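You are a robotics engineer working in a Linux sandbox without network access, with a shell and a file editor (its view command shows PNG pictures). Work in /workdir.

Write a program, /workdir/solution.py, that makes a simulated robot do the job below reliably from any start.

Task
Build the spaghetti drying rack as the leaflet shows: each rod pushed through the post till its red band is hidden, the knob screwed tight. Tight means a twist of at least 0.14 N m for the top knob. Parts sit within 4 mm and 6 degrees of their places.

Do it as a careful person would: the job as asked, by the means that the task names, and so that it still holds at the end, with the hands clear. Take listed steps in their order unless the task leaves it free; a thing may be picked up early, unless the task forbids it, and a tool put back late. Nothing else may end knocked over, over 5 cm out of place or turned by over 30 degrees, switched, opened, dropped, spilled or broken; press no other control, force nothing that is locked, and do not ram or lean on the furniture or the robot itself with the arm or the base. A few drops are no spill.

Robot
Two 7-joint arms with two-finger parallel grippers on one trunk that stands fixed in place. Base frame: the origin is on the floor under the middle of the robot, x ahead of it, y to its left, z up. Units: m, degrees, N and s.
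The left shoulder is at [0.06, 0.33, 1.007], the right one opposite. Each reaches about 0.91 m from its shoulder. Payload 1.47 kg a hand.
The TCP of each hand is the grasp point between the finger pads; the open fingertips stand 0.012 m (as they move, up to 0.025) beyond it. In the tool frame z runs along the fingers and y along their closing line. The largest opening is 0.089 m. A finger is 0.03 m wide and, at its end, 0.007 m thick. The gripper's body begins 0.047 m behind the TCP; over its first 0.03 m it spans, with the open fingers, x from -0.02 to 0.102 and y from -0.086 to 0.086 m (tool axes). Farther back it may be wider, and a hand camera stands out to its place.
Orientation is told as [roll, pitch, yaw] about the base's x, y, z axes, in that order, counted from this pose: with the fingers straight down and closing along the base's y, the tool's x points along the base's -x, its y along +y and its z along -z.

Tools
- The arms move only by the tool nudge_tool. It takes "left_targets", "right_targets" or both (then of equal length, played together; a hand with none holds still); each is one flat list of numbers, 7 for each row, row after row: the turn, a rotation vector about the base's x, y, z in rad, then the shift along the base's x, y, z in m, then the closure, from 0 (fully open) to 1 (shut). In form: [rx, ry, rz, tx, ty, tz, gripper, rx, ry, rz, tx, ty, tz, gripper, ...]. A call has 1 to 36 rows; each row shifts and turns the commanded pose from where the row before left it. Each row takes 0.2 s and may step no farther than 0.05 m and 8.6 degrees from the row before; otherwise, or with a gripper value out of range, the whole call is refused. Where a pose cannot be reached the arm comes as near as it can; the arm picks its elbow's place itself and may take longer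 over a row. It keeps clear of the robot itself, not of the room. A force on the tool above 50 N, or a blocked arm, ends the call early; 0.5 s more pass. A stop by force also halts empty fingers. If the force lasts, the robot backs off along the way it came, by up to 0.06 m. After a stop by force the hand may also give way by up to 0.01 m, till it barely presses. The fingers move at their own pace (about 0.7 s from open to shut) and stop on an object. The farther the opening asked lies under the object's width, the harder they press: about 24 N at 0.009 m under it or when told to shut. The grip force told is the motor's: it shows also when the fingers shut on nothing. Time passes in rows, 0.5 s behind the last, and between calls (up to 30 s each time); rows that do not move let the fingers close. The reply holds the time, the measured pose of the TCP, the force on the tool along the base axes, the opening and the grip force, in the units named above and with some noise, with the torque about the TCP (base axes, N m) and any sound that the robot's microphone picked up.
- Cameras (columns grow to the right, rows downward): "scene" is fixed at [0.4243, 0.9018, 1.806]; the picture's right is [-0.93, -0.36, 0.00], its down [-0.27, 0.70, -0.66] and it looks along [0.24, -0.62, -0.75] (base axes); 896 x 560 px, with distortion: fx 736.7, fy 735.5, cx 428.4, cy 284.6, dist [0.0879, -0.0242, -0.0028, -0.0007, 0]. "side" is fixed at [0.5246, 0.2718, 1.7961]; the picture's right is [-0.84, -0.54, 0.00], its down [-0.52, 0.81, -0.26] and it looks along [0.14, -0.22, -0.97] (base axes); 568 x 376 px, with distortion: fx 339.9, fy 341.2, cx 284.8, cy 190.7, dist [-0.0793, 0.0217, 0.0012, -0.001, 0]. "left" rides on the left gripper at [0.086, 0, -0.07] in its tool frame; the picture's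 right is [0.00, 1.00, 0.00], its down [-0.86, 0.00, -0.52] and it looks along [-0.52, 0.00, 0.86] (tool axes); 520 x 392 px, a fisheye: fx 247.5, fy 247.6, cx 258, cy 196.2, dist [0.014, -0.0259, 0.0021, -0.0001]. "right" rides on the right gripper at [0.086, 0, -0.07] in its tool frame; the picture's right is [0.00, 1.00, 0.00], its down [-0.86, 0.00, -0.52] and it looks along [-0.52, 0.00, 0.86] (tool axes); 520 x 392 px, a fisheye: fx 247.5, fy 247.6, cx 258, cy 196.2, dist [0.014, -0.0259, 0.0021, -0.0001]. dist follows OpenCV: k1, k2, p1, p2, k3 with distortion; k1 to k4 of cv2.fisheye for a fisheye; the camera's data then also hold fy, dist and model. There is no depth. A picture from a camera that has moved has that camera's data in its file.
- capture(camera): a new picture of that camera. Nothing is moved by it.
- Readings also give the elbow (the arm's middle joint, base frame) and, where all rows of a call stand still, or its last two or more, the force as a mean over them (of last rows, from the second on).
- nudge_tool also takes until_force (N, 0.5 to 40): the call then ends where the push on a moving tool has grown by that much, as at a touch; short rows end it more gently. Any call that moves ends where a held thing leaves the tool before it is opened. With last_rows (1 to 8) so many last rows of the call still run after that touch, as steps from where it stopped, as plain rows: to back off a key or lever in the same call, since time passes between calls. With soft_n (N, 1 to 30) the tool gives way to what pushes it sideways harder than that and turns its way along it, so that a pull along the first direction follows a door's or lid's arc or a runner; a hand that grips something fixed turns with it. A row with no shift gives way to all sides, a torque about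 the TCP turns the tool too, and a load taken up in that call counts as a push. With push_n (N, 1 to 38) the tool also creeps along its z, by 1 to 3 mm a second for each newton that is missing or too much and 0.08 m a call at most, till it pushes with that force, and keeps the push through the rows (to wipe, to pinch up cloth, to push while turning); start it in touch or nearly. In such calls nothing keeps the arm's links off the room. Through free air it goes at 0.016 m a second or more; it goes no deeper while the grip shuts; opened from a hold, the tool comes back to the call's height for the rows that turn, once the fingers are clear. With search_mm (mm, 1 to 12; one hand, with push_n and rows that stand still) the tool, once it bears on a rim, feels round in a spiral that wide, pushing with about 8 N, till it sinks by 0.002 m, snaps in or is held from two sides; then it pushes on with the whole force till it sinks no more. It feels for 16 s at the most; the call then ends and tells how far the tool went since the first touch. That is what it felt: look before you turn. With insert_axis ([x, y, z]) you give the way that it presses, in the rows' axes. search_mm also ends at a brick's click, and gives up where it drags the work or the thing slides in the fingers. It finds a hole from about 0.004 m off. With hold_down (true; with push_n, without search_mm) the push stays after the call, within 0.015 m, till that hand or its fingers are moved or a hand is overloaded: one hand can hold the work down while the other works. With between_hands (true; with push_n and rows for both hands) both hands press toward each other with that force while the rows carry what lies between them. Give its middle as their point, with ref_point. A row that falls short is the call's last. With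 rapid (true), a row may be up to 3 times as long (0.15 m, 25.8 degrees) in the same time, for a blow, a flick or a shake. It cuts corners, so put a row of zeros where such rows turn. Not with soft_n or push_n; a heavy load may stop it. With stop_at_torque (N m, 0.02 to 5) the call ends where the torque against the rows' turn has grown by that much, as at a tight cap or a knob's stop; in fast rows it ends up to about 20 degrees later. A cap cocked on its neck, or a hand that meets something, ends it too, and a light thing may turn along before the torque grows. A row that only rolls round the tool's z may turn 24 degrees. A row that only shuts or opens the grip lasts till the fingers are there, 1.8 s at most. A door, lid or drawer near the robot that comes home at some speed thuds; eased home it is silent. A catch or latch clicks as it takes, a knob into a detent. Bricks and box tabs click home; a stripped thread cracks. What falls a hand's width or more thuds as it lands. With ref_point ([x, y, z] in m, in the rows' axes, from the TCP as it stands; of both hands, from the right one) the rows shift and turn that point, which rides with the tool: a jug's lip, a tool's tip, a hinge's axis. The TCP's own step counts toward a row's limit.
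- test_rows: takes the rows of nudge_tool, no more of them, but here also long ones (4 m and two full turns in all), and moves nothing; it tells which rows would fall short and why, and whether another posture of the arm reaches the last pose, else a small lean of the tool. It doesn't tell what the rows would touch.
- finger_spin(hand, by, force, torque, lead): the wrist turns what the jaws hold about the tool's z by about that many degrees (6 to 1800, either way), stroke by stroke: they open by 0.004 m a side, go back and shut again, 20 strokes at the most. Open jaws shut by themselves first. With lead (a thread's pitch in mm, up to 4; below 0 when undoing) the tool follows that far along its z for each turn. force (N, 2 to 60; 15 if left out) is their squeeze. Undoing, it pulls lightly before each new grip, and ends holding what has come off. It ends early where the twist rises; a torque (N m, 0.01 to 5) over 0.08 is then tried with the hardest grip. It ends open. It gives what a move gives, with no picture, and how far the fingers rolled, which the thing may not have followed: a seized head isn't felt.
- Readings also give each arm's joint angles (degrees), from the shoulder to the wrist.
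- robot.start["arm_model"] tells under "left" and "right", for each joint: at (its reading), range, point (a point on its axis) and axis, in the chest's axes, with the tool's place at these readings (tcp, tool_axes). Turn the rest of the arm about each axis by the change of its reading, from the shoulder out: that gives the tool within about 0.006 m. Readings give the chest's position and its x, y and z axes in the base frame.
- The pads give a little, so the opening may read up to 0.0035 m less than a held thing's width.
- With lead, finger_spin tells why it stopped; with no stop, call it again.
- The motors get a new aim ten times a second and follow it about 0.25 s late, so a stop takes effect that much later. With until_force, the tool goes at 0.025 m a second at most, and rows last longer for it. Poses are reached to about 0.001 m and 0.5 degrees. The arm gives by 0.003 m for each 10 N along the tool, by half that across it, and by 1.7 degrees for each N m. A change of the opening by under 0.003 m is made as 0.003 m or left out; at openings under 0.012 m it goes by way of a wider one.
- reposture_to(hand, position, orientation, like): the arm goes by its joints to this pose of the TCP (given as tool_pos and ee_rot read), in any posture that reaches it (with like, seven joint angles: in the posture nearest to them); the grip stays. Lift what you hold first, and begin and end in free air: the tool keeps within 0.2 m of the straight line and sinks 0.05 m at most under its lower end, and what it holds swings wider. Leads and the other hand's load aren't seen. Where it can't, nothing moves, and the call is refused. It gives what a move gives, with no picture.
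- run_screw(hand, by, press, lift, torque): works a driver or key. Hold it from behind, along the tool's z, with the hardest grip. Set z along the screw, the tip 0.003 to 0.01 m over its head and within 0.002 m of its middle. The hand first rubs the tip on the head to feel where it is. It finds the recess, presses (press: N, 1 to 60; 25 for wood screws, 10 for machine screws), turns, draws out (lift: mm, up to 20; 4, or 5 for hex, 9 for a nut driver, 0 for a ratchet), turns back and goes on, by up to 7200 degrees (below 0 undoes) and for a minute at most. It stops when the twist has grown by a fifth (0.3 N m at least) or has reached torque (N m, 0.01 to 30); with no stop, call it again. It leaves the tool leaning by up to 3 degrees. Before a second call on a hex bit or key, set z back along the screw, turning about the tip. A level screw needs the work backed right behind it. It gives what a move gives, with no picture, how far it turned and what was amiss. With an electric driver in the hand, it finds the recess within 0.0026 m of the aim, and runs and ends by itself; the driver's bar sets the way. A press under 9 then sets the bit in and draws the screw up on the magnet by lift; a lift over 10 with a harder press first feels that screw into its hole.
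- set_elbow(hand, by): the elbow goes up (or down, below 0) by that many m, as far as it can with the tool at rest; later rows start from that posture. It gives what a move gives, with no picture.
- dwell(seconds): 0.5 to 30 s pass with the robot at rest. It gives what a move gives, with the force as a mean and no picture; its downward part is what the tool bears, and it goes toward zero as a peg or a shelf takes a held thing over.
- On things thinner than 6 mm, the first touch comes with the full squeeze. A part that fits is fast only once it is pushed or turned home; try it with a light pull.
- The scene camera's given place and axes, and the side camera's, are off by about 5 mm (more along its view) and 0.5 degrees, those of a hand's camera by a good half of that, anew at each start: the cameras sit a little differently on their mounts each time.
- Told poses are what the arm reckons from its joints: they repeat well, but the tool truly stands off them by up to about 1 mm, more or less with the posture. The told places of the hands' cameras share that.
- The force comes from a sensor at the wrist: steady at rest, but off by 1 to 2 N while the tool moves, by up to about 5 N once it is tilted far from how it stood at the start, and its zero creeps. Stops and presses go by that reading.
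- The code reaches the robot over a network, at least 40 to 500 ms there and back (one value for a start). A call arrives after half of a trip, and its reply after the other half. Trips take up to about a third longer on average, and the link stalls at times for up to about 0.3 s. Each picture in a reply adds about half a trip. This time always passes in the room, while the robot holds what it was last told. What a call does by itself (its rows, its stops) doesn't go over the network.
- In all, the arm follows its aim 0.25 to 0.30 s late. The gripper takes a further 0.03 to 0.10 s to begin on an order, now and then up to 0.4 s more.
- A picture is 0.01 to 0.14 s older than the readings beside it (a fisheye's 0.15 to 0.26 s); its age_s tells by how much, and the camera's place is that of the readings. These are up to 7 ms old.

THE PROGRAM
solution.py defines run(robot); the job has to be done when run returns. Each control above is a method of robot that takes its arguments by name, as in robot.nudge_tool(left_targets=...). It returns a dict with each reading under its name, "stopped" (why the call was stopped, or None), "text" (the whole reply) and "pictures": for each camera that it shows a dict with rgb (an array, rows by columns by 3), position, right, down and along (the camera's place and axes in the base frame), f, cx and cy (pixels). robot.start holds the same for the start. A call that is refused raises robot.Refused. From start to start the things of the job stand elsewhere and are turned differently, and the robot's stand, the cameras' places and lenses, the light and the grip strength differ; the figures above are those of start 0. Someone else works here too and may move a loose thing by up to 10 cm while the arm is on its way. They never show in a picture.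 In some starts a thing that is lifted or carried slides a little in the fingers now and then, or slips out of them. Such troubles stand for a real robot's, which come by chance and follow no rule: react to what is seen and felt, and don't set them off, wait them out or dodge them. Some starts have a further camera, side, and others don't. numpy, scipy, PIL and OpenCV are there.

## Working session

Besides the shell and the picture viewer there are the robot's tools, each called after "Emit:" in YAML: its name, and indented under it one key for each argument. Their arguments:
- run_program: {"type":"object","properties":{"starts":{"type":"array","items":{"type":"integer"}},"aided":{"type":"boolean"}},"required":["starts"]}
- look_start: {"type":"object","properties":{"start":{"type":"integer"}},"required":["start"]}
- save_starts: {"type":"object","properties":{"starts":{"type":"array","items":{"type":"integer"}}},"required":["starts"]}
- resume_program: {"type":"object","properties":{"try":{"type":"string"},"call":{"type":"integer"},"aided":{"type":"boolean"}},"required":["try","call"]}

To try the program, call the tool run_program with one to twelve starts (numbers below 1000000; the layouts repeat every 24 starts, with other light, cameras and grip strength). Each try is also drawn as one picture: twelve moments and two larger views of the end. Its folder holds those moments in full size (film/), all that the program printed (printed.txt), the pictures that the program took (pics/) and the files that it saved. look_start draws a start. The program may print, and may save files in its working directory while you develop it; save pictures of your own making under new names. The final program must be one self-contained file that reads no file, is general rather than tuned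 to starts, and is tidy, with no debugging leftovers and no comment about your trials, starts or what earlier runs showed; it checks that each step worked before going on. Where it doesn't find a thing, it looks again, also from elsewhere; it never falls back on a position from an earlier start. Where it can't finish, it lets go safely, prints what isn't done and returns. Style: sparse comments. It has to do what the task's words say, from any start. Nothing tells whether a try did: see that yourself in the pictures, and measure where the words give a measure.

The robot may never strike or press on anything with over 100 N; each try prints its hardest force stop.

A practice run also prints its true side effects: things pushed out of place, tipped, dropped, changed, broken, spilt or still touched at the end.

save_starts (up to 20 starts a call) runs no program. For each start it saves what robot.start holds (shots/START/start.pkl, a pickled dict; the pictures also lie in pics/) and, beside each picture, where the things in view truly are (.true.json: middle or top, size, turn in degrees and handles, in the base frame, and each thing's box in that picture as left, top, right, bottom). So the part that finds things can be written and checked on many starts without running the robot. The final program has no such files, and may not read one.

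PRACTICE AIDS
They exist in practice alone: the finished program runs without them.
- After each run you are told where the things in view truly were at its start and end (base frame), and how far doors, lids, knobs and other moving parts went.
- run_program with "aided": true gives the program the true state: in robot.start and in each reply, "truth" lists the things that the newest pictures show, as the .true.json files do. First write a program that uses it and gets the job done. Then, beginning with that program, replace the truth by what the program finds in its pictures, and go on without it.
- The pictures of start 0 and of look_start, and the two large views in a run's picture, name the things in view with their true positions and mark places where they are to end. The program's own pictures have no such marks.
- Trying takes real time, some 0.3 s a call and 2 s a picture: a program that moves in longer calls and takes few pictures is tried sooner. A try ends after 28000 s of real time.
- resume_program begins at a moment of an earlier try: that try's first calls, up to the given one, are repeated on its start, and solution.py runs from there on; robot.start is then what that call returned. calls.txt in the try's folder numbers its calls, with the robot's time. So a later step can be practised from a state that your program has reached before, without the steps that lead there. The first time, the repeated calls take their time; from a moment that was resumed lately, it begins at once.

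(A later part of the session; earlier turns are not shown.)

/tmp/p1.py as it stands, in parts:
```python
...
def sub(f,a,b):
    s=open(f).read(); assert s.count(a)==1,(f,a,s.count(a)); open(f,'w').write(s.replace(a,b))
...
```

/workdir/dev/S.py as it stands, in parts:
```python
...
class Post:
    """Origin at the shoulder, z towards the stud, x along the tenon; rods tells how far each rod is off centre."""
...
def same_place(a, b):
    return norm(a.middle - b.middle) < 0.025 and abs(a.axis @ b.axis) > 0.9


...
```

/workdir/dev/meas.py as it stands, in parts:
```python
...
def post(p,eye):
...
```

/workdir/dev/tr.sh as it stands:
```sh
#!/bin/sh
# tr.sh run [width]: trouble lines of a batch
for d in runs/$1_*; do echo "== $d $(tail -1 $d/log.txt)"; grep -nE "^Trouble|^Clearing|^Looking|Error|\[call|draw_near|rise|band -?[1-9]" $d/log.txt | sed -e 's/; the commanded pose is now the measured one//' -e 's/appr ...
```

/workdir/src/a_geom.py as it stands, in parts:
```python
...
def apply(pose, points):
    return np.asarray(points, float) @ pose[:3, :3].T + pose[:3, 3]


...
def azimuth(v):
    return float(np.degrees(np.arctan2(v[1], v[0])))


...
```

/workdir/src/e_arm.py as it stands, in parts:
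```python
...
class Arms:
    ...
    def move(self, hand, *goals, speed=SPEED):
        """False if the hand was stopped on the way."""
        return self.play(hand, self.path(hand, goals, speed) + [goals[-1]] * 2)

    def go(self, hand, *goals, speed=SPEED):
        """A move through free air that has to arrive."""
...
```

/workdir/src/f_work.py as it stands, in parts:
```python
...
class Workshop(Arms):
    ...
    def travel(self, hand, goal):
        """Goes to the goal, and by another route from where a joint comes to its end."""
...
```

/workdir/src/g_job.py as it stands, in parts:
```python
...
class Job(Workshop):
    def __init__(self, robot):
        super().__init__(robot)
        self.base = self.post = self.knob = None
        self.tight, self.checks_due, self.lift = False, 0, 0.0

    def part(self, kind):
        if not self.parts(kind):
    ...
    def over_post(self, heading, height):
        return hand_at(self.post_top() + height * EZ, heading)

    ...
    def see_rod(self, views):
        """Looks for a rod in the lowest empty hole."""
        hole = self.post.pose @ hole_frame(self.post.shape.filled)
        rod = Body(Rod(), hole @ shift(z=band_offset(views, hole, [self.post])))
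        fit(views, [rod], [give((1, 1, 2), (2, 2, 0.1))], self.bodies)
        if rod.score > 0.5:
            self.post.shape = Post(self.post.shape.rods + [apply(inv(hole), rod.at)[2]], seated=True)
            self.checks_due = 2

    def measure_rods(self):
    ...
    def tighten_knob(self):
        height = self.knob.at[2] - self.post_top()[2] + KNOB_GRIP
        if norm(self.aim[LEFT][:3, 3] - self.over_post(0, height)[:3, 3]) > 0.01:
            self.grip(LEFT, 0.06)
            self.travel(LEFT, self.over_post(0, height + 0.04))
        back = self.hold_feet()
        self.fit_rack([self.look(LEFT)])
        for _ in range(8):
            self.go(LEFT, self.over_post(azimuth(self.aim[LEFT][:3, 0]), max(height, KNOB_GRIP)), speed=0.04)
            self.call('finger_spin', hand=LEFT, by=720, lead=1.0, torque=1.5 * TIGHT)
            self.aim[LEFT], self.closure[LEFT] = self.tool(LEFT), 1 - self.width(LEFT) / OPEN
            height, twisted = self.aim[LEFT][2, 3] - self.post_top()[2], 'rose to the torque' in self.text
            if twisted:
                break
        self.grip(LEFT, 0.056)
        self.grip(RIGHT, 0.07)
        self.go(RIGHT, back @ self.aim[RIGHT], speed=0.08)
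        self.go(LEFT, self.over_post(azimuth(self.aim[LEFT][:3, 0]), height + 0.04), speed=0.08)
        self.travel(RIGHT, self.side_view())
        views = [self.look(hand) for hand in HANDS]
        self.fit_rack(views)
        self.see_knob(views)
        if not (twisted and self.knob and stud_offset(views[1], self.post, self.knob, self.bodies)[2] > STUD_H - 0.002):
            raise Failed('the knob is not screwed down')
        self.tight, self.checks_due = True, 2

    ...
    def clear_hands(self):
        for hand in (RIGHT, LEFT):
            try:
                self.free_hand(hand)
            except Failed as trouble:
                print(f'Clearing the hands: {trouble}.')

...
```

Emit:
run_program:
  starts: [120,121,122,123,124,125,126,127,128,129,130,131]
  aided: true

```text
start 120: the program ran to its end; ended at 1405 s after 753 calls; force stops 0; side effects: none; picture: runs/029_start120/film.png
truly, at the start (base frame, m): lower foot middle [0.714, 0.094, 0.754], turned -84.0 degrees; upper foot middle [0.732, 0.325, 0.762], turned 0.0 degrees; rack post middle [0.701, 0.421, 0.766], turned -90.0 degrees; drying rod middle [0.671, -0.12, 0.766], turned 13.0 degrees; drying rod middle [0.677, -0.148, 0.766], turned 13.0 degrees; drying rod middle [0.684, -0.176, 0.766], turned 13.0 degrees; drying rod middle [0.69, -0.205, 0.766], turned 13.0 degrees; drying rod middle [0.697, -0.234, 0.766], turned 13.0 degrees; drying rod middle [0.703, -0.261, 0.766], turned 13.0 degrees; drying rod middle [0.71, -0.289, 0.766], turned 13.0 degrees; drying rod middle [0.716, -0.319, 0.766], turned 13.0 degrees; drying rod middle [0.723, -0.346, 0.766], turned 13.0 degrees; top knob middle [0.542, 0.214, 0.758], turned 117.0 degrees; rod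 board middle [0.697, -0.233, 0.753], turned -77.0 degrees; post board middle [0.7, 0.37, 0.751], turned -90.0 degrees
truly, at the end (base frame, m): lower foot middle [0.609, 0.115, 0.754], turned -175.0 degrees; upper foot middle [0.609, 0.115, 0.754], turned 95.0 degrees; rack post middle [0.609, 0.115, 0.903], turned 6.0 degrees; drying rod middle [0.609, 0.114, 0.866], turned -75.0 degrees; drying rod middle [0.609, 0.114, 0.887], turned -55.0 degrees; drying rod middle [0.609, 0.114, 0.908], turned -35.0 degrees; drying rod middle [0.61, 0.114, 0.929], turned -15.0 degrees; drying rod middle [0.608, 0.114, 0.95], turned 5.0 degrees; drying rod middle [0.61, 0.115, 0.971], turned 25.0 degrees; drying rod middle [0.61, 0.115, 0.992], turned 45.0 degrees; drying rod middle [0.609, 0.115, 1.013], turned 65.0 degrees; drying rod middle [0.609, 0.116, 1.034], turned 87.0 degrees; top knob middle [0.609, 0.115, 1.072], turned 66.0 degrees; rod board middle [0.695, -0.23, 0.753], turned -78.0 degrees; post board middle [0.7, 0.37, 0.751], turned -90.0 degrees
The rack is built and the knob is tight.

start 121: the program ran to its end; ended at 1265 s after 710 calls; force stops 0; side effects: none; picture: runs/029_start121/film.png
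truly, at the start (base frame, m): lower foot middle [0.726, 0.092, 0.754], turned -91.0 degrees; upper foot middle [0.761, 0.287, 0.762], turned -11.0 degrees; rack post middle [0.701, 0.421, 0.766], turned -90.0 degrees; drying rod middle [0.72, -0.084, 0.766], turned -3.0 degrees; drying rod middle [0.719, -0.113, 0.766], turned -3.0 degrees; drying rod middle [0.717, -0.142, 0.766], turned -3.0 degrees; drying rod middle [0.716, -0.171, 0.766], turned -3.0 degrees; drying rod middle [0.715, -0.201, 0.766], turned -3.0 degrees; drying rod middle [0.713, -0.229, 0.766], turned -3.0 degrees; drying rod middle [0.712, -0.258, 0.766], turned -3.0 degrees; drying rod middle [0.711, -0.288, 0.766], turned -3.0 degrees; drying rod middle [0.709, -0.316, 0.766], turned -3.0 degrees; top knob middle [0.551, 0.281, 0.766], turned 70.0 degrees; post board middle [0.7, 0.37, 0.751], turned -90.0 degrees
truly, at the end (base frame, m): lower foot middle [0.591, 0.119, 0.754], turned 178.0 degrees; upper foot middle [0.591, 0.119, 0.754], turned 87.0 degrees; rack post middle [0.591, 0.119, 0.903], turned -1.0 degrees; drying rod middle [0.591, 0.118, 0.866], turned -82.0 degrees; drying rod middle [0.591, 0.118, 0.887], turned -62.0 degrees; drying rod middle [0.592, 0.118, 0.908], turned -42.0 degrees; drying rod middle [0.591, 0.119, 0.929], turned -23.0 degrees; drying rod middle [0.591, 0.119, 0.95], turned -3.0 degrees; drying rod middle [0.591, 0.119, 0.971], turned 17.0 degrees; drying rod middle [0.591, 0.118, 0.992], turned 37.0 degrees; drying rod middle [0.591, 0.119, 1.013], turned 60.0 degrees; drying rod middle [0.591, 0.118, 1.034], turned 78.0 degrees; top knob middle [0.591, 0.119, 1.072], turned 70.0 degrees; post board middle [0.7, 0.37, 0.751], turned -90.0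 degrees; rod board middle [0.713, -0.201, 0.753], turned -93.0 degrees
The rack is built and the knob is tight.

start 122: the program ran to its end; ended at 1210 s after 630 calls; force stops 0; side effects: none; picture: runs/029_start122/film.png
truly, at the start (base frame, m): lower foot middle [0.719, 0.103, 0.754], turned -101.0 degrees; upper foot middle [0.722, 0.329, 0.762], turned 1.0 degrees; rack post middle [0.689, 0.425, 0.766], turned -89.0 degrees; drying rod middle [0.721, -0.115, 0.766], turned -18.0 degrees; drying rod middle [0.713, -0.143, 0.766], turned -18.0 degrees; drying rod middle [0.704, -0.17, 0.766], turned -18.0 degrees; drying rod middle [0.695, -0.198, 0.766], turned -18.0 degrees; drying rod middle [0.686, -0.227, 0.766], turned -18.0 degrees; drying rod middle [0.677, -0.253, 0.766], turned -18.0 degrees; drying rod middle [0.669, -0.281, 0.766], turned -18.0 degrees; drying rod middle [0.659, -0.31, 0.766], turned -18.0 degrees; drying rod middle [0.651, -0.336, 0.766], turned -18.0 degrees; top knob middle [0.547, 0.326, 0.766], turned -179.0 degrees; rod board middle [0.686, -0.226, 0.753], turned -108.0 degrees; post board middle [0.689, 0.373, 0.751], turned -89.0 degrees
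truly, at the end (base frame, m): lower foot middle [0.621, 0.12, 0.754], turned 5.0 degrees; upper foot middle [0.621, 0.12, 0.754], turned 95.0 degrees; rack post middle [0.621, 0.12, 0.903], turned 7.0 degrees; drying rod middle [0.621, 0.12, 0.866], turned -75.0 degrees; drying rod middle [0.621, 0.12, 0.887], turned -55.0 degrees; drying rod middle [0.621, 0.12, 0.908], turned -34.0 degrees; drying rod middle [0.621, 0.12, 0.929], turned -14.0 degrees; drying rod middle [0.621, 0.12, 0.95], turned 5.0 degrees; drying rod middle [0.621, 0.121, 0.971], turned 26.0 degrees; drying rod middle [0.622, 0.122, 0.992], turned 46.0 degrees; drying rod middle [0.621, 0.122, 1.013], turned 65.0 degrees; drying rod middle [0.621, 0.119, 1.034], turned 86.0 degrees; top knob middle [0.621, 0.12, 1.072], turned -170.0 degrees; post board middle [0.689, 0.373, 0.751], turned -89.0 degrees; rod board middle [0.685, -0.225, 0.753], turned -108.0 degrees
truly, parts that move: brown carton back bottom flap turns from 90 (shut) to 0 (open) degrees: 0 at the start, 0 to 0 on the way, 0 at the end
The rack is built and the knob is tight.

start 123: the program ran to its end; ended at 1565 s after 751 calls; force stops 0; side effects: none; picture: runs/029_start123/film.png
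truly, at the start (base frame, m): lower foot middle [0.735, 0.121, 0.754], turned -75.0 degrees; upper foot middle [0.726, 0.328, 0.762], turned 3.0 degrees; rack post middle [0.69, 0.423, 0.766], turned -87.0 degrees; drying rod middle [0.742, -0.136, 0.766], turned -11.0 degrees; drying rod middle [0.737, -0.165, 0.766], turned -11.0 degrees; drying rod middle [0.732, -0.193, 0.766], turned -11.0 degrees; drying rod middle [0.726, -0.222, 0.766], turned -11.0 degrees; drying rod middle [0.721, -0.252, 0.766], turned -11.0 degrees; drying rod middle [0.715, -0.279, 0.766], turned -11.0 degrees; drying rod middle [0.71, -0.307, 0.766], turned -11.0 degrees; drying rod middle [0.705, -0.337, 0.766], turned -11.0 degrees; drying rod middle [0.699, -0.364, 0.766], turned -11.0 degrees; top knob middle [0.524, 0.339, 0.766], turned 123.0 degrees; tumbler middle [0.416, -0.764, 0.674], turned 180.0 degrees; post board middle [0.692, 0.372, 0.751], turned -87.0 degrees
truly, at the end (base frame, m): lower foot middle [0.599, 0.108, 0.754], turned 179.0 degrees; upper foot middle [0.599, 0.108, 0.754], turned 89.0 degrees; rack post middle [0.599, 0.108, 0.903], turned 0.0 degrees; drying rod middle [0.599, 0.108, 0.866], turned -82.0 degrees; drying rod middle [0.599, 0.108, 0.887], turned -62.0 degrees; drying rod middle [0.6, 0.107, 0.908], turned -41.0 degrees; drying rod middle [0.599, 0.108, 0.929], turned -21.0 degrees; drying rod middle [0.599, 0.108, 0.95], turned -1.0 degrees; drying rod middle [0.599, 0.108, 0.971], turned 19.0 degrees; drying rod middle [0.6, 0.109, 0.992], turned 39.0 degrees; drying rod middle [0.599, 0.108, 1.013], turned 60.0 degrees; drying rod middle [0.599, 0.109, 1.034], turned 79.0 degrees; top knob middle [0.599, 0.108, 1.072], turned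 123.0 degrees; post board middle [0.692, 0.372, 0.751], turned -87.0 degrees; rod board middle [0.72, -0.25, 0.753], turned -101.0 degrees
truly, parts that move: brown carton back bottom flap turns from 90 (shut) to 0 (open) degrees: 0 at the start, 0 to 0 on the way, 0 at the end
The rack is built and the knob is tight.

start 124: the program ran to its end; ended at 1270 s after 658 calls; force stops 0; side effects: none; picture: runs/029_start124/film.png
truly, at the start (base frame, m): lower foot middle [0.704, 0.117, 0.754], turned -111.0 degrees; upper foot middle [0.732, 0.325, 0.762], turned 0.0 degrees; rack post middle [0.701, 0.421, 0.766], turned -90.0 degrees; drying rod middle [0.632, -0.151, 0.766], turned 15.0 degrees; drying rod middle [0.639, -0.179, 0.766], turned 15.0 degrees; drying rod middle [0.647, -0.207, 0.766], turned 15.0 degrees; drying rod middle [0.654, -0.235, 0.766], turned 15.0 degrees; drying rod middle [0.662, -0.265, 0.766], turned 15.0 degrees; drying rod middle [0.669, -0.291, 0.766], turned 15.0 degrees; drying rod middle [0.677, -0.319, 0.766], turned 15.0 degrees; drying rod middle [0.685, -0.349, 0.766], turned 15.0 degrees; drying rod middle [0.692, -0.375, 0.766], turned 15.0 degrees; top knob middle [0.534, 0.354, 0.766], turned -74.0 degrees; rod board middle [0.662, -0.264, 0.753], turned -75.0 degrees
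truly, at the end (base frame, m): lower foot middle [0.6, 0.123, 0.754], turned 1.0 degrees; upper foot middle [0.6, 0.123, 0.754], turned 91.0 degrees; rack post middle [0.6, 0.123, 0.903], turned 2.0 degrees; drying rod middle [0.6, 0.122, 0.866], turned -77.0 degrees; drying rod middle [0.6, 0.123, 0.887], turned -57.0 degrees; drying rod middle [0.6, 0.123, 0.908], turned -37.0 degrees; drying rod middle [0.601, 0.122, 0.929], turned -17.0 degrees; drying rod middle [0.6, 0.122, 0.95], turned 3.0 degrees; drying rod middle [0.602, 0.123, 0.971], turned 22.0 degrees; drying rod middle [0.601, 0.123, 0.992], turned 42.0 degrees; drying rod middle [0.6, 0.123, 1.013], turned 61.0 degrees; drying rod middle [0.601, 0.123, 1.034], turned 82.0 degrees; top knob middle [0.6, 0.123, 1.072], turned -71.0 degrees; rod board middle [0.662, -0.265, 0.753], turned -75.0 degrees; post board middle [0.7, 0.369, 0.751], turned -90.0 degrees
The rack is built and the knob is tight.

start 125: the program ran to its end; ended at 1521 s after 826 calls; force stops 0; side effects: none; picture: runs/029_start125/film.png
truly, at the start (base frame, m): lower foot middle [0.737, -0.006, 0.754], turned -111.0 degrees; upper foot middle [0.73, 0.224, 0.762], turned -1.0 degrees; rack post middle [0.701, 0.321, 0.766], turned -91.0 degrees; drying rod middle [0.733, -0.22, 0.766], turned -13.0 degrees; drying rod middle [0.727, -0.248, 0.766], turned -13.0 degrees; drying rod middle [0.72, -0.276, 0.766], turned -13.0 degrees; drying rod middle [0.714, -0.305, 0.766], turned -13.0 degrees; drying rod middle [0.707, -0.334, 0.766], turned -13.0 degrees; drying rod middle [0.701, -0.361, 0.766], turned -13.0 degrees; drying rod middle [0.695, -0.39, 0.766], turned -13.0 degrees; drying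 rod middle [0.688, -0.419, 0.766], turned -13.0 degrees; drying rod middle [0.682, -0.446, 0.766], turned -13.0 degrees; top knob middle [0.564, 0.27, 0.766], turned 159.0 degrees; post board middle [0.7, 0.27, 0.751], turned -91.0 degrees
truly, at the end (base frame, m): lower foot middle [0.599, 0.041, 0.754], turned 2.0 degrees; upper foot middle [0.599, 0.041, 0.754], turned 92.0 degrees; rack post middle [0.599, 0.041, 0.903], turned 3.0 degrees; drying rod middle [0.599, 0.041, 0.866], turned -76.0 degrees; drying rod middle [0.599, 0.041, 0.887], turned -56.0 degrees; drying rod middle [0.597, 0.042, 0.908], turned -35.0 degrees; drying rod middle [0.598, 0.041, 0.929], turned -15.0 degrees; drying rod middle [0.599, 0.041, 0.95], turned 5.0 degrees; drying rod middle [0.6, 0.041, 0.971], turned 24.0 degrees; drying rod middle [0.599, 0.041, 0.992], turned 44.0 degrees; drying rod middle [0.599, 0.041, 1.013], turned 64.0 degrees; drying rod middle [0.599, 0.04, 1.034], turned 81.0 degrees; top knob middle [0.599, 0.041, 1.072], turned 161.0 degrees; rod board middle [0.706, -0.329, 0.753], turned -104.0 degrees; post board middle [0.7, 0.27, 0.751], turned -91.0 degrees
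The rack is built and the knob is tight.

start 126: the program ran to its end; ended at 1278 s after 737 calls; force stops 0; side effects: none; picture: runs/029_start126/film.png
truly, at the start (base frame, m): lower foot middle [0.727, 0.044, 0.754], turned -85.0 degrees; upper foot middle [0.729, 0.27, 0.762], turned 1.0 degrees; rack post middle [0.695, 0.366, 0.766], turned -89.0 degrees; drying rod middle [0.728, -0.159, 0.766], turned -2.0 degrees; drying rod middle [0.727, -0.188, 0.766], turned -2.0 degrees; drying rod middle [0.726, -0.217, 0.766], turned -2.0 degrees; drying rod middle [0.725, -0.246, 0.766], turned -2.0 degrees; drying rod middle [0.724, -0.276, 0.766], turned -2.0 degrees; drying rod middle [0.723, -0.304, 0.766], turned -2.0 degrees; drying rod middle [0.722, -0.333, 0.766], turned -2.0 degrees; drying rod middle [0.72, -0.363, 0.766], turned -2.0 degrees; drying rod middle [0.719, -0.391, 0.766], turned -2.0 degrees; top knob middle [0.547, 0.225, 0.766], turned 170.0 degrees
truly, at the end (base frame, m): lower foot middle [0.6, 0.054, 0.754], turned -180.0 degrees; upper foot middle [0.6, 0.054, 0.754], turned 90.0 degrees; rack post middle [0.6, 0.054, 0.903], turned 2.0 degrees; drying rod middle [0.6, 0.054, 0.866], turned -78.0 degrees; drying rod middle [0.6, 0.054, 0.887], turned -59.0 degrees; drying rod middle [0.601, 0.054, 0.908], turned -39.0 degrees; drying rod middle [0.601, 0.054, 0.929], turned -19.0 degrees; drying rod middle [0.6, 0.054, 0.95], turned 1.0 degrees; drying rod middle [0.6, 0.054, 0.971], turned 21.0 degrees; drying rod middle [0.601, 0.055, 0.992], turned 41.0 degrees; drying rod middle [0.6, 0.055, 1.013], turned 61.0 degrees; drying rod middle [0.6, 0.055, 1.034], turned 81.0 degrees; top knob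 middle [0.6, 0.054, 1.072], turned 174.0 degrees; post board middle [0.696, 0.314, 0.751], turned -89.0 degrees; rod board middle [0.723, -0.274, 0.753], turned -93.0 degrees
The rack is built and the knob is tight.

start 127: the program ran to its end; ended at 1226 s after 655 calls; force stops 0; side effects: none; picture: runs/029_start127/film.png
truly, at the start (base frame, m): lower foot middle [0.708, 0.097, 0.754], turned -71.0 degrees; upper foot middle [0.732, 0.325, 0.762], turned 0.0 degrees; rack post middle [0.701, 0.421, 0.766], turned -90.0 degrees; drying rod middle [0.669, -0.147, 0.766], turned 18.0 degrees; drying rod middle [0.678, -0.174, 0.766], turned 18.0 degrees; drying rod middle [0.687, -0.202, 0.766], turned 18.0 degrees; drying rod middle [0.696, -0.23, 0.766], turned 18.0 degrees; drying rod middle [0.705, -0.259, 0.766], turned 18.0 degrees; drying rod middle [0.713, -0.285, 0.766], turned 18.0 degrees; drying rod middle [0.722, -0.313, 0.766], turned 18.0 degrees; drying rod middle [0.731, -0.342, 0.766], turned 18.0 degrees; drying rod middle [0.739, -0.368, 0.766], turned 18.0 degrees; top knob middle [0.544, 0.208, 0.758], turned 51.0 degrees; post board middle [0.7, 0.37, 0.751], turned -90.0 degrees; tumbler middle [0.416, -0.764, 0.674], turned 180.0 degrees; bread roll middle [0.586, -0.749, 0.658]
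truly, at the end (base frame, m): lower foot middle [0.596, 0.108, 0.754], turned -179.0 degrees; upper foot middle [0.596, 0.108, 0.754], turned 91.0 degrees; rack post middle [0.596, 0.108, 0.903], turned 2.0 degrees; drying rod middle [0.596, 0.109, 0.866], turned -79.0 degrees; drying rod middle [0.596, 0.108, 0.887], turned -59.0 degrees; drying rod middle [0.597, 0.108, 0.908], turned -38.0 degrees; drying rod middle [0.596, 0.108, 0.929], turned -18.0 degrees; drying rod middle [0.597, 0.108, 0.95], turned 1.0 degrees; drying rod middle [0.596, 0.108, 0.971], turned 21.0 degrees; drying rod middle [0.597, 0.109, 0.992], turned 41.0 degrees; drying rod middle [0.597, 0.109, 1.013], turned 61.0 degrees; drying rod middle [0.596, 0.108, 1.034], turned 81.0 degrees; top knob middle [0.596, 0.108, 1.072], turned 174.0 degrees; post board middle [0.7, 0.369, 0.751], turned -90.0 degrees; rod board middle [0.704, -0.259, 0.753], turned -72.0 degrees
The rack is built and the knob is tight.

start 128: the program ran to its end; ended at 1250 s after 751 calls; force stops 0; side effects: none; picture: runs/029_start128/film.png
truly, at the start (base frame, m): lower foot middle [0.766, 0.075, 0.754], turned -89.0 degrees; upper foot middle [0.782, 0.275, 0.762], turned 0.0 degrees; rack post middle [0.751, 0.371, 0.766], turned -90.0 degrees; drying rod middle [0.748, -0.166, 0.766], turned -13.0 degrees; drying rod middle [0.742, -0.194, 0.766], turned -13.0 degrees; drying rod middle [0.735, -0.223, 0.766], turned -13.0 degrees; drying rod middle [0.728, -0.251, 0.766], turned -13.0 degrees; drying rod middle [0.721, -0.28, 0.766], turned -13.0 degrees; drying rod middle [0.715, -0.307, 0.766], turned -13.0 degrees; drying rod middle [0.708, -0.335, 0.766], turned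 -13.0 degrees; drying rod middle [0.701, -0.365, 0.766], turned -13.0 degrees; drying rod middle [0.695, -0.392, 0.766], turned -13.0 degrees; top knob middle [0.607, 0.165, 0.758], turned -42.0 degrees
truly, at the end (base frame, m): lower foot middle [0.608, 0.086, 0.754], turned 179.0 degrees; upper foot middle [0.608, 0.086, 0.754], turned 89.0 degrees; rack post middle [0.609, 0.087, 0.903], turned 0.0 degrees; drying rod middle [0.608, 0.087, 0.866], turned -80.0 degrees; drying rod middle [0.608, 0.087, 0.887], turned -59.0 degrees; drying rod middle [0.608, 0.087, 0.908], turned -39.0 degrees; drying rod middle [0.609, 0.086, 0.929], turned -20.0 degrees; drying rod middle [0.609, 0.086, 0.95], turned 0.0 degrees; drying rod middle [0.61, 0.087, 0.971], turned 19.0 degrees; drying rod middle [0.609, 0.087, 0.992], turned 39.0 degrees; drying rod middle [0.609, 0.087, 1.013], turned 59.0 degrees; drying rod middle [0.609, 0.087, 1.034], turned 79.0 degrees; top knob middle [0.608, 0.087, 1.072], turned -135.0 degrees; rod board middle [0.721, -0.28, 0.753], turned -103.0 degrees; post board middle [0.75, 0.32, 0.751], turned -90.0 degrees
The rack is built and the knob is tight.

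start 129: the program ran to its end; ended at 1194 s after 663 calls; force stops 0; side effects: none; picture: runs/029_start129/film.png
truly, at the start (base frame, m): lower foot middle [0.733, 0.104, 0.754], turned -107.0 degrees; upper foot middle [0.732, 0.325, 0.762], turned 0.0 degrees; rack post middle [0.701, 0.421, 0.766], turned -90.0 degrees; drying rod middle [0.654, -0.099, 0.766], turned 0.0 degrees; drying rod middle [0.654, -0.128, 0.766], turned 0.0 degrees; drying rod middle [0.654, -0.157, 0.766], turned 0.0 degrees; drying rod middle [0.655, -0.186, 0.766], turned 0.0 degrees; drying rod middle [0.655, -0.217, 0.766], turned 0.0 degrees; drying rod middle [0.655, -0.244, 0.766], turned 0.0 degrees; drying rod middle [0.655, -0.273, 0.766], turned 0.0 degrees; drying rod middle [0.655, -0.304, 0.766], turned 0.0 degrees; drying rod middle [0.656, -0.331, 0.766], turned 0.0 degrees; top knob middle [0.531, 0.334, 0.766], turned -174.0 degrees; rod board middle [0.655, -0.216, 0.753], turned -90.0 degrees; post board middle [0.7, 0.37, 0.751], turned -90.0 degrees
truly, at the end (base frame, m): lower foot middle [0.596, 0.123, 0.754], turned 3.0 degrees; upper foot middle [0.596, 0.123, 0.754], turned 93.0 degrees; rack post middle [0.596, 0.123, 0.903], turned 3.0 degrees; drying rod middle [0.596, 0.124, 0.866], turned -76.0 degrees; drying rod middle [0.596, 0.123, 0.887], turned -55.0 degrees; drying rod middle [0.595, 0.124, 0.908], turned -35.0 degrees; drying rod middle [0.596, 0.123, 0.929], turned -15.0 degrees; drying rod middle [0.596, 0.123, 0.95], turned 4.0 degrees; drying rod middle [0.596, 0.123, 0.971], turned 23.0 degrees; drying rod middle [0.597, 0.123, 0.992], turned 43.0 degrees; drying rod middle [0.596, 0.123, 1.013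], turned 63.0 degrees; drying rod middle [0.596, 0.122, 1.034], turned 83.0 degrees; top knob middle [0.596, 0.123, 1.072], turned -170.0 degrees; rod board middle [0.654, -0.214, 0.753], turned -90.0 degrees; post board middle [0.7, 0.37, 0.751], turned -90.0 degrees
The rack is built and the knob is tight.

start 130: the program ran to its end; ended at 1040 s after 626 calls; force stops 0; side effects: none; picture: runs/029_start130/film.png
truly, at the start (base frame, m): lower foot middle [0.732, 0.002, 0.754], turned -90.0 degrees; upper foot middle [0.732, 0.225, 0.762], turned 0.0 degrees; rack post middle [0.701, 0.321, 0.766], turned -90.0 degrees; drying rod middle [0.638, -0.217, 0.766], turned 11.0 degrees; drying rod middle [0.644, -0.245, 0.766], turned 11.0 degrees; drying rod middle [0.649, -0.274, 0.766], turned 11.0 degrees; drying rod middle [0.655, -0.302, 0.766], turned 11.0 degrees; drying rod middle [0.661, -0.332, 0.766], turned 11.0 degrees; drying rod middle [0.667, -0.359, 0.766], turned 11.0 degrees; drying rod middle [0.672, -0.387, 0.766], turned 11.0 degrees; drying rod middle [0.678, -0.417, 0.766], turned 11.0 degrees; drying rod middle [0.684, -0.444, 0.766], turned 11.0 degrees; top knob middle [0.567, 0.27, 0.766], turned -83.0 degrees; rod board middle [0.661, -0.331, 0.753], turned -79.0 degrees
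truly, at the end (base frame, m): lower foot middle [0.585, 0.03, 0.754], turned -178.0 degrees; upper foot middle [0.585, 0.031, 0.754], turned 92.0 degrees; rack post middle [0.585, 0.031, 0.903], turned 3.0 degrees; drying rod middle [0.585, 0.031, 0.866], turned -79.0 degrees; drying rod middle [0.584, 0.032, 0.887], turned -59.0 degrees; drying rod middle [0.585, 0.031, 0.908], turned -39.0 degrees; drying rod middle [0.584, 0.031, 0.929], turned -18.0 degrees; drying rod middle [0.584, 0.031, 0.95], turned 2.0 degrees; drying rod middle [0.585, 0.031, 0.971], turned 21.0 degrees; drying rod middle [0.586, 0.031, 0.992], turned 42.0 degrees; drying rod middle [0.585, 0.03, 1.013], turned 62.0 degrees; drying rod middle [0.585, 0.029, 1.034], turned 82.0 degrees; top knob middle [0.585, 0.031, 1.072], turned -80.0 degrees; rod board middle [0.66, -0.332, 0.753], turned -78.0 degrees; post board middle [0.7, 0.27, 0.751], turned -90.0 degrees
The rack is built and the knob is tight.

start 131: the program ran to its end; ended at 1120 s after 601 calls; force stops 0; side effects: none; picture: runs/029_start131/film.png
truly, at the start (base frame, m): lower foot middle [0.717, 0.087, 0.754], turned -82.0 degrees; upper foot middle [0.732, 0.325, 0.762], turned 0.0 degrees; rack post middle [0.701, 0.421, 0.766], turned -90.0 degrees; drying rod middle [0.661, -0.12, 0.766], turned 5.0 degrees; drying rod middle [0.663, -0.149, 0.766], turned 5.0 degrees; drying rod middle [0.666, -0.177, 0.766], turned 5.0 degrees; drying rod middle [0.668, -0.206, 0.766], turned 5.0 degrees; drying rod middle [0.671, -0.237, 0.766], turned 5.0 degrees; drying rod middle [0.673, -0.264, 0.766], turned 5.0 degrees; drying rod middle [0.675, -0.293, 0.766], turned 5.0 degrees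; drying rod middle [0.678, -0.323, 0.766], turned 5.0 degrees; drying rod middle [0.68, -0.351, 0.766], turned 5.0 degrees; top knob middle [0.548, 0.335, 0.766], turned 127.0 degrees
truly, at the end (base frame, m): lower foot middle [0.6, 0.105, 0.754], turned -179.0 degrees; upper foot middle [0.6, 0.105, 0.754], turned 91.0 degrees; rack post middle [0.6, 0.105, 0.903], turned 2.0 degrees; drying rod middle [0.6, 0.105, 0.866], turned -78.0 degrees; drying rod middle [0.6, 0.105, 0.887], turned -58.0 degrees; drying rod middle [0.602, 0.104, 0.908], turned -37.0 degrees; drying rod middle [0.601, 0.105, 0.929], turned -18.0 degrees; drying rod middle [0.601, 0.105, 0.95], turned 3.0 degrees; drying rod middle [0.6, 0.105, 0.971], turned 22.0 degrees; drying rod middle [0.601, 0.105, 0.992], turned 42.0 degrees; drying rod middle [0.6, 0.105, 1.013], turned 61.0 degrees; drying rod middle [0.6, 0.104, 1.034], turned 81.0 degrees; top knob middle [0.6, 0.105, 1.072], turned 129.0 degrees; rod board middle [0.67, -0.236, 0.753], turned -85.0 degrees; post board middle [0.7, 0.369, 0.751], turned -90.0 degrees
The rack is built and the knob is tight.
```

```bash
cd /workdir; sh dev/tr.sh 029 170 12; grep -c "took" runs/029_*/log.txt | tr '\n' ' '; grep -h "centre \|offs" runs/029_*/log.txt | cut -c1-170
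```

```text
== runs/029_start120 real 2973
27:Trouble with the lower foot: the lower foot is not where it was.
30:  [call 89 t239.9]  ['left hand out of reach, : row 1 (row 1: the arm is stretched; short by 0.005 m and 1.0 degrees)'] [7, 71, 10, 26, -9, 83, -70]
322:  [call 626 finger_spin t1238.2]  ['fingers rolled: 720.0', 'strokes: 5']
323:  [call 628 finger_spin t1289.7]  ['fingers rolled: 720.0', 'strokes: 5']
324:  [call 630 finger_spin t1349.4] the twist at the wrist rose to the torque asked for ['fingers rolled: 671.0', 'strokes: 6', 'stopped: the twist at the wrist rose to 
== runs/029_start121 real 2836
289:  [call 579 finger_spin t1098.8]  ['fingers rolled: 720.0', 'strokes: 5']
290:  [call 581 finger_spin t1151.2]  ['fingers rolled: 720.0', 'strokes: 5']
291:  [call 583 finger_spin t1211.1] the twist at the wrist rose to the torque asked for ['fingers rolled: 672.0', 'strokes: 6', 'stopped: the twist at the wrist rose to 
== runs/029_start122 real 2633
280:  [call 516 finger_spin t1042.3]  ['fingers rolled: 720.0', 'strokes: 5']
281:  [call 518 finger_spin t1094.0]  ['fingers rolled: 720.0', 'strokes: 5']
282:  [call 520 finger_spin t1152.9] the twist at the wrist rose to the torque asked for ['fingers rolled: 673.0', 'strokes: 6', 'stopped: the twist at the wrist rose to 
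== runs/029_start123 real 3384
108:  [call 224 t526.1] stopped in row 5 (right hand): the held thing left the tool 
109:Trouble with rod 4: the right hand did not arrive (stopped in row 5 (right hand): the held thing left the tool).
222:  band -4
315:  [call 599 finger_spin t1388.5]  ['fingers rolled: 720.0', 'strokes: 5']
316:  [call 601 finger_spin t1440.2]  ['fingers rolled: 720.0', 'strokes: 5']
317:  [call 603 finger_spin t1500.5] the twist at the wrist rose to the torque asked for ['fingers rolled: 669.0', 'strokes: 6', 'stopped: the twist at the wrist rose to 
== runs/029_start124 real 2966
12:Trouble with the lower foot: the lower foot is not where it was.
280:  [call 544 finger_spin t1099.4]  ['fingers rolled: 720.0', 'strokes: 5']
281:  [call 546 finger_spin t1151.6]  ['fingers rolled: 720.0', 'strokes: 5']
282:  [call 548 finger_spin t1213.2] the twist at the wrist rose to the torque asked for ['fingers rolled: 671.0', 'strokes: 6', 'stopped: the twist at the wrist rose to 
== runs/029_start125 real 3284
345:  [call 623 finger_spin t1217.4]  ['fingers rolled: 720.0', 'strokes: 5']
346:  [call 625 finger_spin t1271.7]  ['fingers rolled: 720.0', 'strokes: 5']
347:  [call 627 finger_spin t1331.8] the twist at the wrist rose to the torque asked for ['fingers rolled: 671.0', 'strokes: 6', 'stopped: the twist at the wrist rose to 
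348:  [call 631 t1337.8]  ['left hand out of reach, : row 3 (row 3: the arm is stretched; short by 0.004 m and 0.0 degrees)'] [24, 45, 17, 25, -13, 111, -90]
349:Trouble with tightening the knob: the left hand did not arrive (out of reach).
355:  [call 648 t1386.5]  ['left hand out of reach, : row 1 (row 1: the arm is stretched; short by 0.004 m and 1.0 degrees)'] [32, 46, -19, 22, 14, 112, 25]
360:  [call 659 finger_spin t1418.1] the twist at the wrist rose to the torque asked for ['fingers rolled: 1.0', 'strokes: 2', 'stopped: the twist at the wrist rose to th
== runs/029_start126 real 2870
4:  [call 9 t27.1]  ['left hand out of reach, : row 1 (row 1: joint 6 at its end ; short by 0.005 m and 0.0 degrees)'] [-168, -74, 105, 26, -96, -92, 112]
288:  [call 562 finger_spin t1110.3]  ['fingers rolled: 720.0', 'strokes: 5']
289:  [call 564 finger_spin t1162.8]  ['fingers rolled: 720.0', 'strokes: 5']
290:  [call 566 finger_spin t1222.3] the twist at the wrist rose to the torque asked for ['fingers rolled: 671.0', 'strokes: 6', 'stopped: the twist at the wrist rose to 
== runs/029_start127 real 2756
17:Trouble with the lower foot: the knob is not where it was.
275:  [call 529 finger_spin t1057.7]  ['fingers rolled: 720.0', 'strokes: 5']
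276:  [call 531 finger_spin t1109.5]  ['fingers rolled: 720.0', 'strokes: 5']
277:  [call 533 finger_spin t1169.7] the twist at the wrist rose to the torque asked for ['fingers rolled: 674.0', 'strokes: 6', 'stopped: the twist at the wrist rose to 
== runs/029_start128 real 2868
320:  [call 569 finger_spin t1085.3]  ['fingers rolled: 720.0', 'strokes: 5']
321:  [call 571 finger_spin t1136.7]  ['fingers rolled: 720.0', 'strokes: 5']
322:  [call 573 finger_spin t1197.0] the twist at the wrist rose to the torque asked for ['fingers rolled: 673.0', 'strokes: 6', 'stopped: the twist at the wrist rose to 
== runs/029_start129 real 2803
291:  [call 545 finger_spin t1028.2]  ['fingers rolled: 720.0', 'strokes: 5']
292:  [call 547 finger_spin t1080.1]  ['fingers rolled: 720.0', 'strokes: 5']
293:  [call 549 finger_spin t1139.8] the twist at the wrist rose to the torque asked for ['fingers rolled: 672.0', 'strokes: 6', 'stopped: the twist at the wrist rose to 
== runs/029_start130 real 2484
10:  [call 24 t98.5]  ['left hand out of reach, : row 1 (row 1: the arm is stretched; short by 0.004 m and 0.0 degrees)'] [19, 73, 10, 23, -10, 85, -67]
257:  [call 462 finger_spin t875.0]  ['fingers rolled: 720.0', 'strokes: 6']
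258:  [call 464 finger_spin t927.0]  ['fingers rolled: 720.0', 'strokes: 6']
259:  [call 466 finger_spin t987.8] the twist at the wrist rose to the torque asked for ['fingers rolled: 710.0', 'strokes: 7', 'stopped: the twist at the wrist rose to t
== runs/029_start131 real 2670
263:  [call 482 finger_spin t955.1]  ['fingers rolled: 720.0', 'strokes: 5']
264:  [call 484 finger_spin t1006.7]  ['fingers rolled: 720.0', 'strokes: 5']
265:  [call 486 finger_spin t1066.0] the twist at the wrist rose to the torque asked for ['fingers rolled: 674.0', 'strokes: 6', 'stopped: the twist at the wrist rose to 
runs/029_start120/log.txt:0 runs/029_start121/log.txt:0 runs/029_start122/log.txt:0 runs/029_start123/log.txt:0 runs/029_start124/log.txt:0 runs/029_start125/log.txt:0 runs/029_start126/log.txt:0 runs/029_start127/log.txt:0 runs/029_start128/log.txt:0 runs/029_start129/log.txt:0 runs/029_start130/log.txt:0 runs/029_start131/log.txt:0   offs [ 0.3  0.6  0.3  0.4 -1.   0.9  0.3 -0.1  0.2] true [0.0, 0.6, 0.8, 0.9, -1.1, 1.2, 1.3, -0.0, 1.2]
  offs [ 0.5  0.6  0.7  0.3 -1.7  0.2 -0.3 -0.1 -0.1] true [1.1, 0.9, 0.5, 1.0, -1.5, 0.4, 0.2, -0.4, 0.9]
  offs [ 0.1 -0.2  0.6 -0.5 -0.5  0.   0.1  0.2 -0.2] true [-0.1, -0.1, 1.4, 0.1, 0.1, 0.1, -0.0, -0.2, -0.4]
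  offs [-0.3 -1.3 -0.7 -1.4 -1.3 -1.1 -0.3  0.5  0.5] true [1.3, 1.0, 1.4, -0.1, 0.0, 0.2, -0.1, 0.9, 0.2]
  offs [-0.2  0.1 -0.6  0.1  0.1 -0.6 -2.  -1.5 -0. ] true [-0.1, -0.0, 0.0, 0.0, 0.0, -1.3, -1.5, -2.4, -0.2]
  offs [ 0.3  0.1 -0.6 -0.3 -0.3 -1.3 -2.2 -1.7  0.4] true [0.1, 0.1, -0.0, -0.1, -0.1, -0.5, -2.0, -1.6, 1.4]
  offs [ 0.1  0.1  0.9 -0.1 -0.3 -0.3  0.6 -5.4] true [0.0, 0.0, 0.9, 1.0, -0.1, -0.1, 1.3, -5.1]
  centre 8
  offs [-0.1  0.2  1.1  0.1 -0.2 -0.1  0.6  0. ] true [-0.1, -0.0, 0.9, 1.0, 0.0, 0.0, 1.3, 1.1]
  offs [-0.1  0.1  1.2  0.6  0.   0.2  1.3  0.5  0.3] true [-0.1, -0.0, 1.4, -0.0, -0.1, -0.1, 0.6, -0.3, -0.3]
  offs [-0.3  0.   1.3  0.6 -0.   0.3  1.5  0.3  0.8] true [-0.1, -0.0, 1.4, 0.0, -0.0, -0.1, 1.2, -0.3, 0.6]
  offs [-0.3  0.4  0.6 -0.2  0.4 -0.7 -0.2 -0.4 -0.2] true [-1.0, -0.0, -0.0, -1.3, -0.2, -1.2, -0.4, -0.4, -0.4]
  offs [-0.8  0.7  1.   0.7  1.6 -0.2  0.8  1.1 -0.4] true [-1.1, 0.0, -0.0, -1.5, -0.5, -2.7, -1.8, -1.0, -0.9]
  offs [-0.6 -1.2 -3.2 -0.9 -1.1 -1.6 -1.3  0.6 -0.5] true [-0.2, -0.1, -1.4, 0.2, 0.3, -0.7, 0.1, 0.8, -1.4]
  centre 3
  offs [-0.7 -1.3  0.5 -0.7 -0.2 -1.2 -0.9  0.7 -0.8] true [-0.2, -0.1, 1.4, 0.2, 0.3, -0.7, 0.1, 0.7, -1.6]
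  offs [-0.2 -0.5  1.1 -0.5 -0.3 -1.2 -0.9 -0.1  2.7] true [-0.1, -0.1, 2.2, 1.2, 0.5, -0.2, 0.8, 0.7, 3.3]
  centre 9
  offs [-0.4 -0.9  0.9 -0.4 -0.7 -1.3 -0.8 -0.1  1.5] true [-0.0, -0.1, 2.2, 1.3, 0.7, 0.0, 1.1, 1.0, 1.6]
  offs [ 0.9  1.   1.3  0.9 -0.  -0.4  0.5  0.2 -0.2] true [0.3, 0.6, 0.7, 0.8, 0.9, 0.1, 1.7, 1.9, 1.8]
  offs [ 0.3  0.6  0.9  0.8  0.1  0.2  1.2  0.2 -0.2] true [-0.1, -0.0, 0.8, 0.9, -0.1, -0.1, 1.2, 0.6, 0.7]
  offs [-0.8 -1.  -0.3 -1.1 -0.4 -0.6  0.2 -0.1 -0.4] true [-0.1, -0.1, 0.8, 0.2, 1.3, 1.3, 1.0, 0.6, -0.2]
  offs [ 0.2 -0.8 -0.3 -1.4 -1.3 -1.3  0.  -0.3 -0.6] true [-1.0, -0.1, 0.8, 0.4, 1.7, 1.1, 2.7, 2.5, 0.8]
  offs [ 0.2 -0.3  0.4  1.2  1.6  1.8  0.5  0.5 -0.3] true [-0.0, -0.9, -0.6, 0.9, 1.9, 1.9, 0.9, 0.7, -0.6]
  offs [-0.4 -1.5 -1.6 -1.1 -1.1 -0.7 -1.  -1.5 -1.7] true [-0.5, -0.6, -0.8, 0.2, -0.4, 0.1, -1.3, -1.6, -1.7]
  offs [ 0.6  0.3  0.4 -0.2  0.1 -0.4 -0.7 -0.2  0.6] true [-0.0, -0.0, 0.8, 0.0, 1.1, 0.1, 0.1, 0.1, 1.1]
  offs [ 0.4 -0.   0.1 -0.6 -0.5 -1.  -1.3 -0.4  0.7] true [1.0, -0.0, 1.4, 0.1, 0.2, 0.2, -0.4, 0.4, 1.3]
  offs [ 0.6 -0.6  0.2 -0.7 -0.9  0.1  0.3 -0.3 -2. ] true [0.1, -1.4, 0.0, -1.2, -0.9, 0.3, 1.0, 0.4, -0.6]
  offs [-0.6 -1.2  0.2 -0.7 -0.7  0.5  1.2 -0.1 -1.5] true [-0.0, -1.4, 0.0, -0.9, -0.9, 0.1, 0.8, -0.8, -2.0]
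  offs [ 0.  -0.8  1.3 -0.   0.2 -0.3  0.6 -0.2 -0.7] true [0.0, -0.0, 2.8, 1.4, 1.2, 0.3, 1.1, 0.4, -0.7]
  offs [ 0.3 -0.4  1.6  0.1  0.3 -0.8  0.2 -0.5 -1.6] true [-0.0, -0.0, 2.2, 1.1, 1.2, 0.3, 1.1, 0.3, -0.8]
```

```bash
cd /workdir; cp -r src src_029; cat > /tmp/e2.py <<'E'
exec(open('/tmp/p1.py').read())
A,F,G='src/e_arm.py','src/f_work.py','src/g_job.py'
sub(G,"self.travel(LEFT, self.over_post(0, height + 0.04))","self.travel(LEFT, self.over_post(0, height + 0.028))")
sub(G,"self.go(LEFT, self.over_post(azimuth(self.aim[LEFT][:3, 0]), height + 0.04), speed=0.08)","self.move(LEFT, self.over_post(azimuth(self.aim[LEFT][:3, 0]), height + 0.035), speed=0.08)")
sub(G,"""            self.post.shape = Post(self.post.shape.rods + [apply(inv(hole), rod.at)[2]], seated=True)
""","""            self.post.shape = Post(self.post.shape.rods + [apply(inv(hole), rod.at)[2]], seated=True)
            self.loose = [body for body in self.loose if not same_place(body, rod)]
""")
sub(G,"""        self.tight, self.checks_due, self.lift = False, 0, 0.0
""","""        self.tight, self.checks_due, self.lift = False, 0, 0.0
        self.mishaps = Failed, robot.Refused, ValueError
""")
s=open(G).read(); assert s.count("except Failed as trouble")==3
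open(G,'w').write(s.replace("except Failed as trouble","except self.mishaps as trouble"))
E
python3 /tmp/e2.py; sh dev/mk.sh dev/empty.py; sh dev/short.sh 029_start123 104 122 150; sh dev/short.sh 029_start125 348 366 150
```

```text
 v66 refit rod 0.97 [0.5 -0.1 -1.5] [0 -0.1 0] err [-1,0,1]
 v67 refit rod 0.97 [-0.1 0.1 -0.3] [0 0 0] err [-1,0,1]
 feel right 30 went 28.5 True F[1.3 -0.6 0.3]
 v68 hold rod 0.81 moved [-0.1 -0.8 -0.2] [0 -0.1 0.1] err [-1,0,0] w0.0115
 [call 224 nudge_tool t526.1] stopped in row 5 (right hand): the held thing left the tool 
Trouble with rod 4: the right hand did not arrive (stopped in row 5 (right hand): the held thing left the tool).
 repose right True [-70,-14,48,76,-149,-74,153] [-128,45,153,116,-31,64,18]
 feel left 60 went 60.2 False F[-0.3 0.1 0.4]
 v71 rack 0.91 [0.1 -0.2 0.1] [0 0 0.1] err [1,-1,0]; 0.86 [-0.3 0.2 0.2] [0.2 0 1.] err [1,-1,-1]; tilt 0.1
 band 0
 v73 survey [('fee',0.91,[1,-1,0]),('pos',0.86,[1,-1,-1]),('kno',0.87,[1,-1,0])] rods 6
STEP rod 4 572.5 call 242
 v74 rack 0.92 [0 0.2 0] [0 0 -0.1] err [1,-1,0]; 0.80 [0.1 -0.1 0] [-0.2 0.1 0] err [0,-1,-1]; tilt 0.2
 v75 rack 0.98 [0 0.3 0] [0 0 0.1] err [0,-1,0]; 0.88 [0.2 0.3 -0.3] [0 -0.1 -0.6] err [0,-1,-1]; tilt 0.2
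 v76 refit rod 0.98 [0.4 -0.5 -0.8] [0 -0.1 0] err [-1,0,1]
 v77 refit rod 0.98 [0 0.6 -0.5] [0 0 0] err [-1,0,1]
 feel right 30 went 23.8 True F[0.6 -0.5 1.1]
 feel right 6 went 0.1 True F[1. -0.6 0.2]
 repose right True [-84,-20,52,78,-138,-78,145] [-128,45,153,116,-31,64,18]
 [call 631 nudge_tool t1337.8] ['left hand out of reach,approached as far as the arm can: row 3 (row 3: the arm is stretched; short by 0.004 m and 0.0
Trouble with tightening the knob: the left hand did not arrive (out of reach).
 feel right 60 went 60.0 False F[0.1 0.5 -1.3]
 repose right True [92,-24,-52,78,142,-76,-158] [31,-40,-17,117,-16,58,6]
 v181 rack 0.95 [-0.2 -1.5 0.1] [0 0 0.3] err [1,1,0]; 0.89 [-2.1 -0.7 -0.8] [0.2 0.6 0.3] err [1,0,-1]; tilt 0.2
 v182 survey [('fee',0.95,[1,1,0]),('pos',0.89,[1,0,-1]),('kno',0.78,[0,1,-1])] rods 0
STEP tightening the knob 1375.9 call 645
 [call 648 nudge_tool t1386.5] ['left hand out of reach,approached as far as the arm can: row 1 (row 1: the arm is stretched; short by 0.004 m and 1.0
 v184 rack 0.87 [1.5 0.6 0] [-0.1 0 0] err [0,0,0]; 0.91 [0.1 -0.6 0.1] [-0.4 -0.1 0] err [1,0,-1]; tilt 0.2
 feel right 28 went 28.0 False F[0 0.4 -0.6]
 feel right 60 went 60.2 False F[-0.1 0.6 -1.]
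 v185 rack 0.91 [-1.8 0.3 0] [0 0 -0.3] err [2,0,0]; 0.90 [-0.1 0.3 0.2] [0.1 0 -0.3] err [1,0,-1]; tilt 0.1
 [call 659 finger_spin t1418.1] the twist at the wrist rose to the torque asked for ['fingers rolled: 1.0','strokes: 2','stopped: the twist at the wri
 v187 rack 0.88 [-0.1 -0.1 0] [0 0 -0.3] err [2,0,0]; 0.63 [1.8 -0.4 0.7] [0 -0.4 -0.3] err [0,0,0]; tilt 0.5
 stud right [0.4 -0.1 14.]
STEP centring the rods up to rod 9 1434.8 call 667
 repose right True [-48,-9,36,75,-160,-72,160] [30,-40,-16,117,-15,58,6]
 v190 rack 0.90 [0 -0.6 0] [0 0 -0.2] err [2,1,0]; 0.56 [-0.3 0.2 0] [0.1 -0.1 -0.2] err [1,0,0]; tilt 0.7
 v188 rods -0.2 -0.9 1.1 -0.5 -0.3 -1.2 -0.9 -0.1 3.1
```

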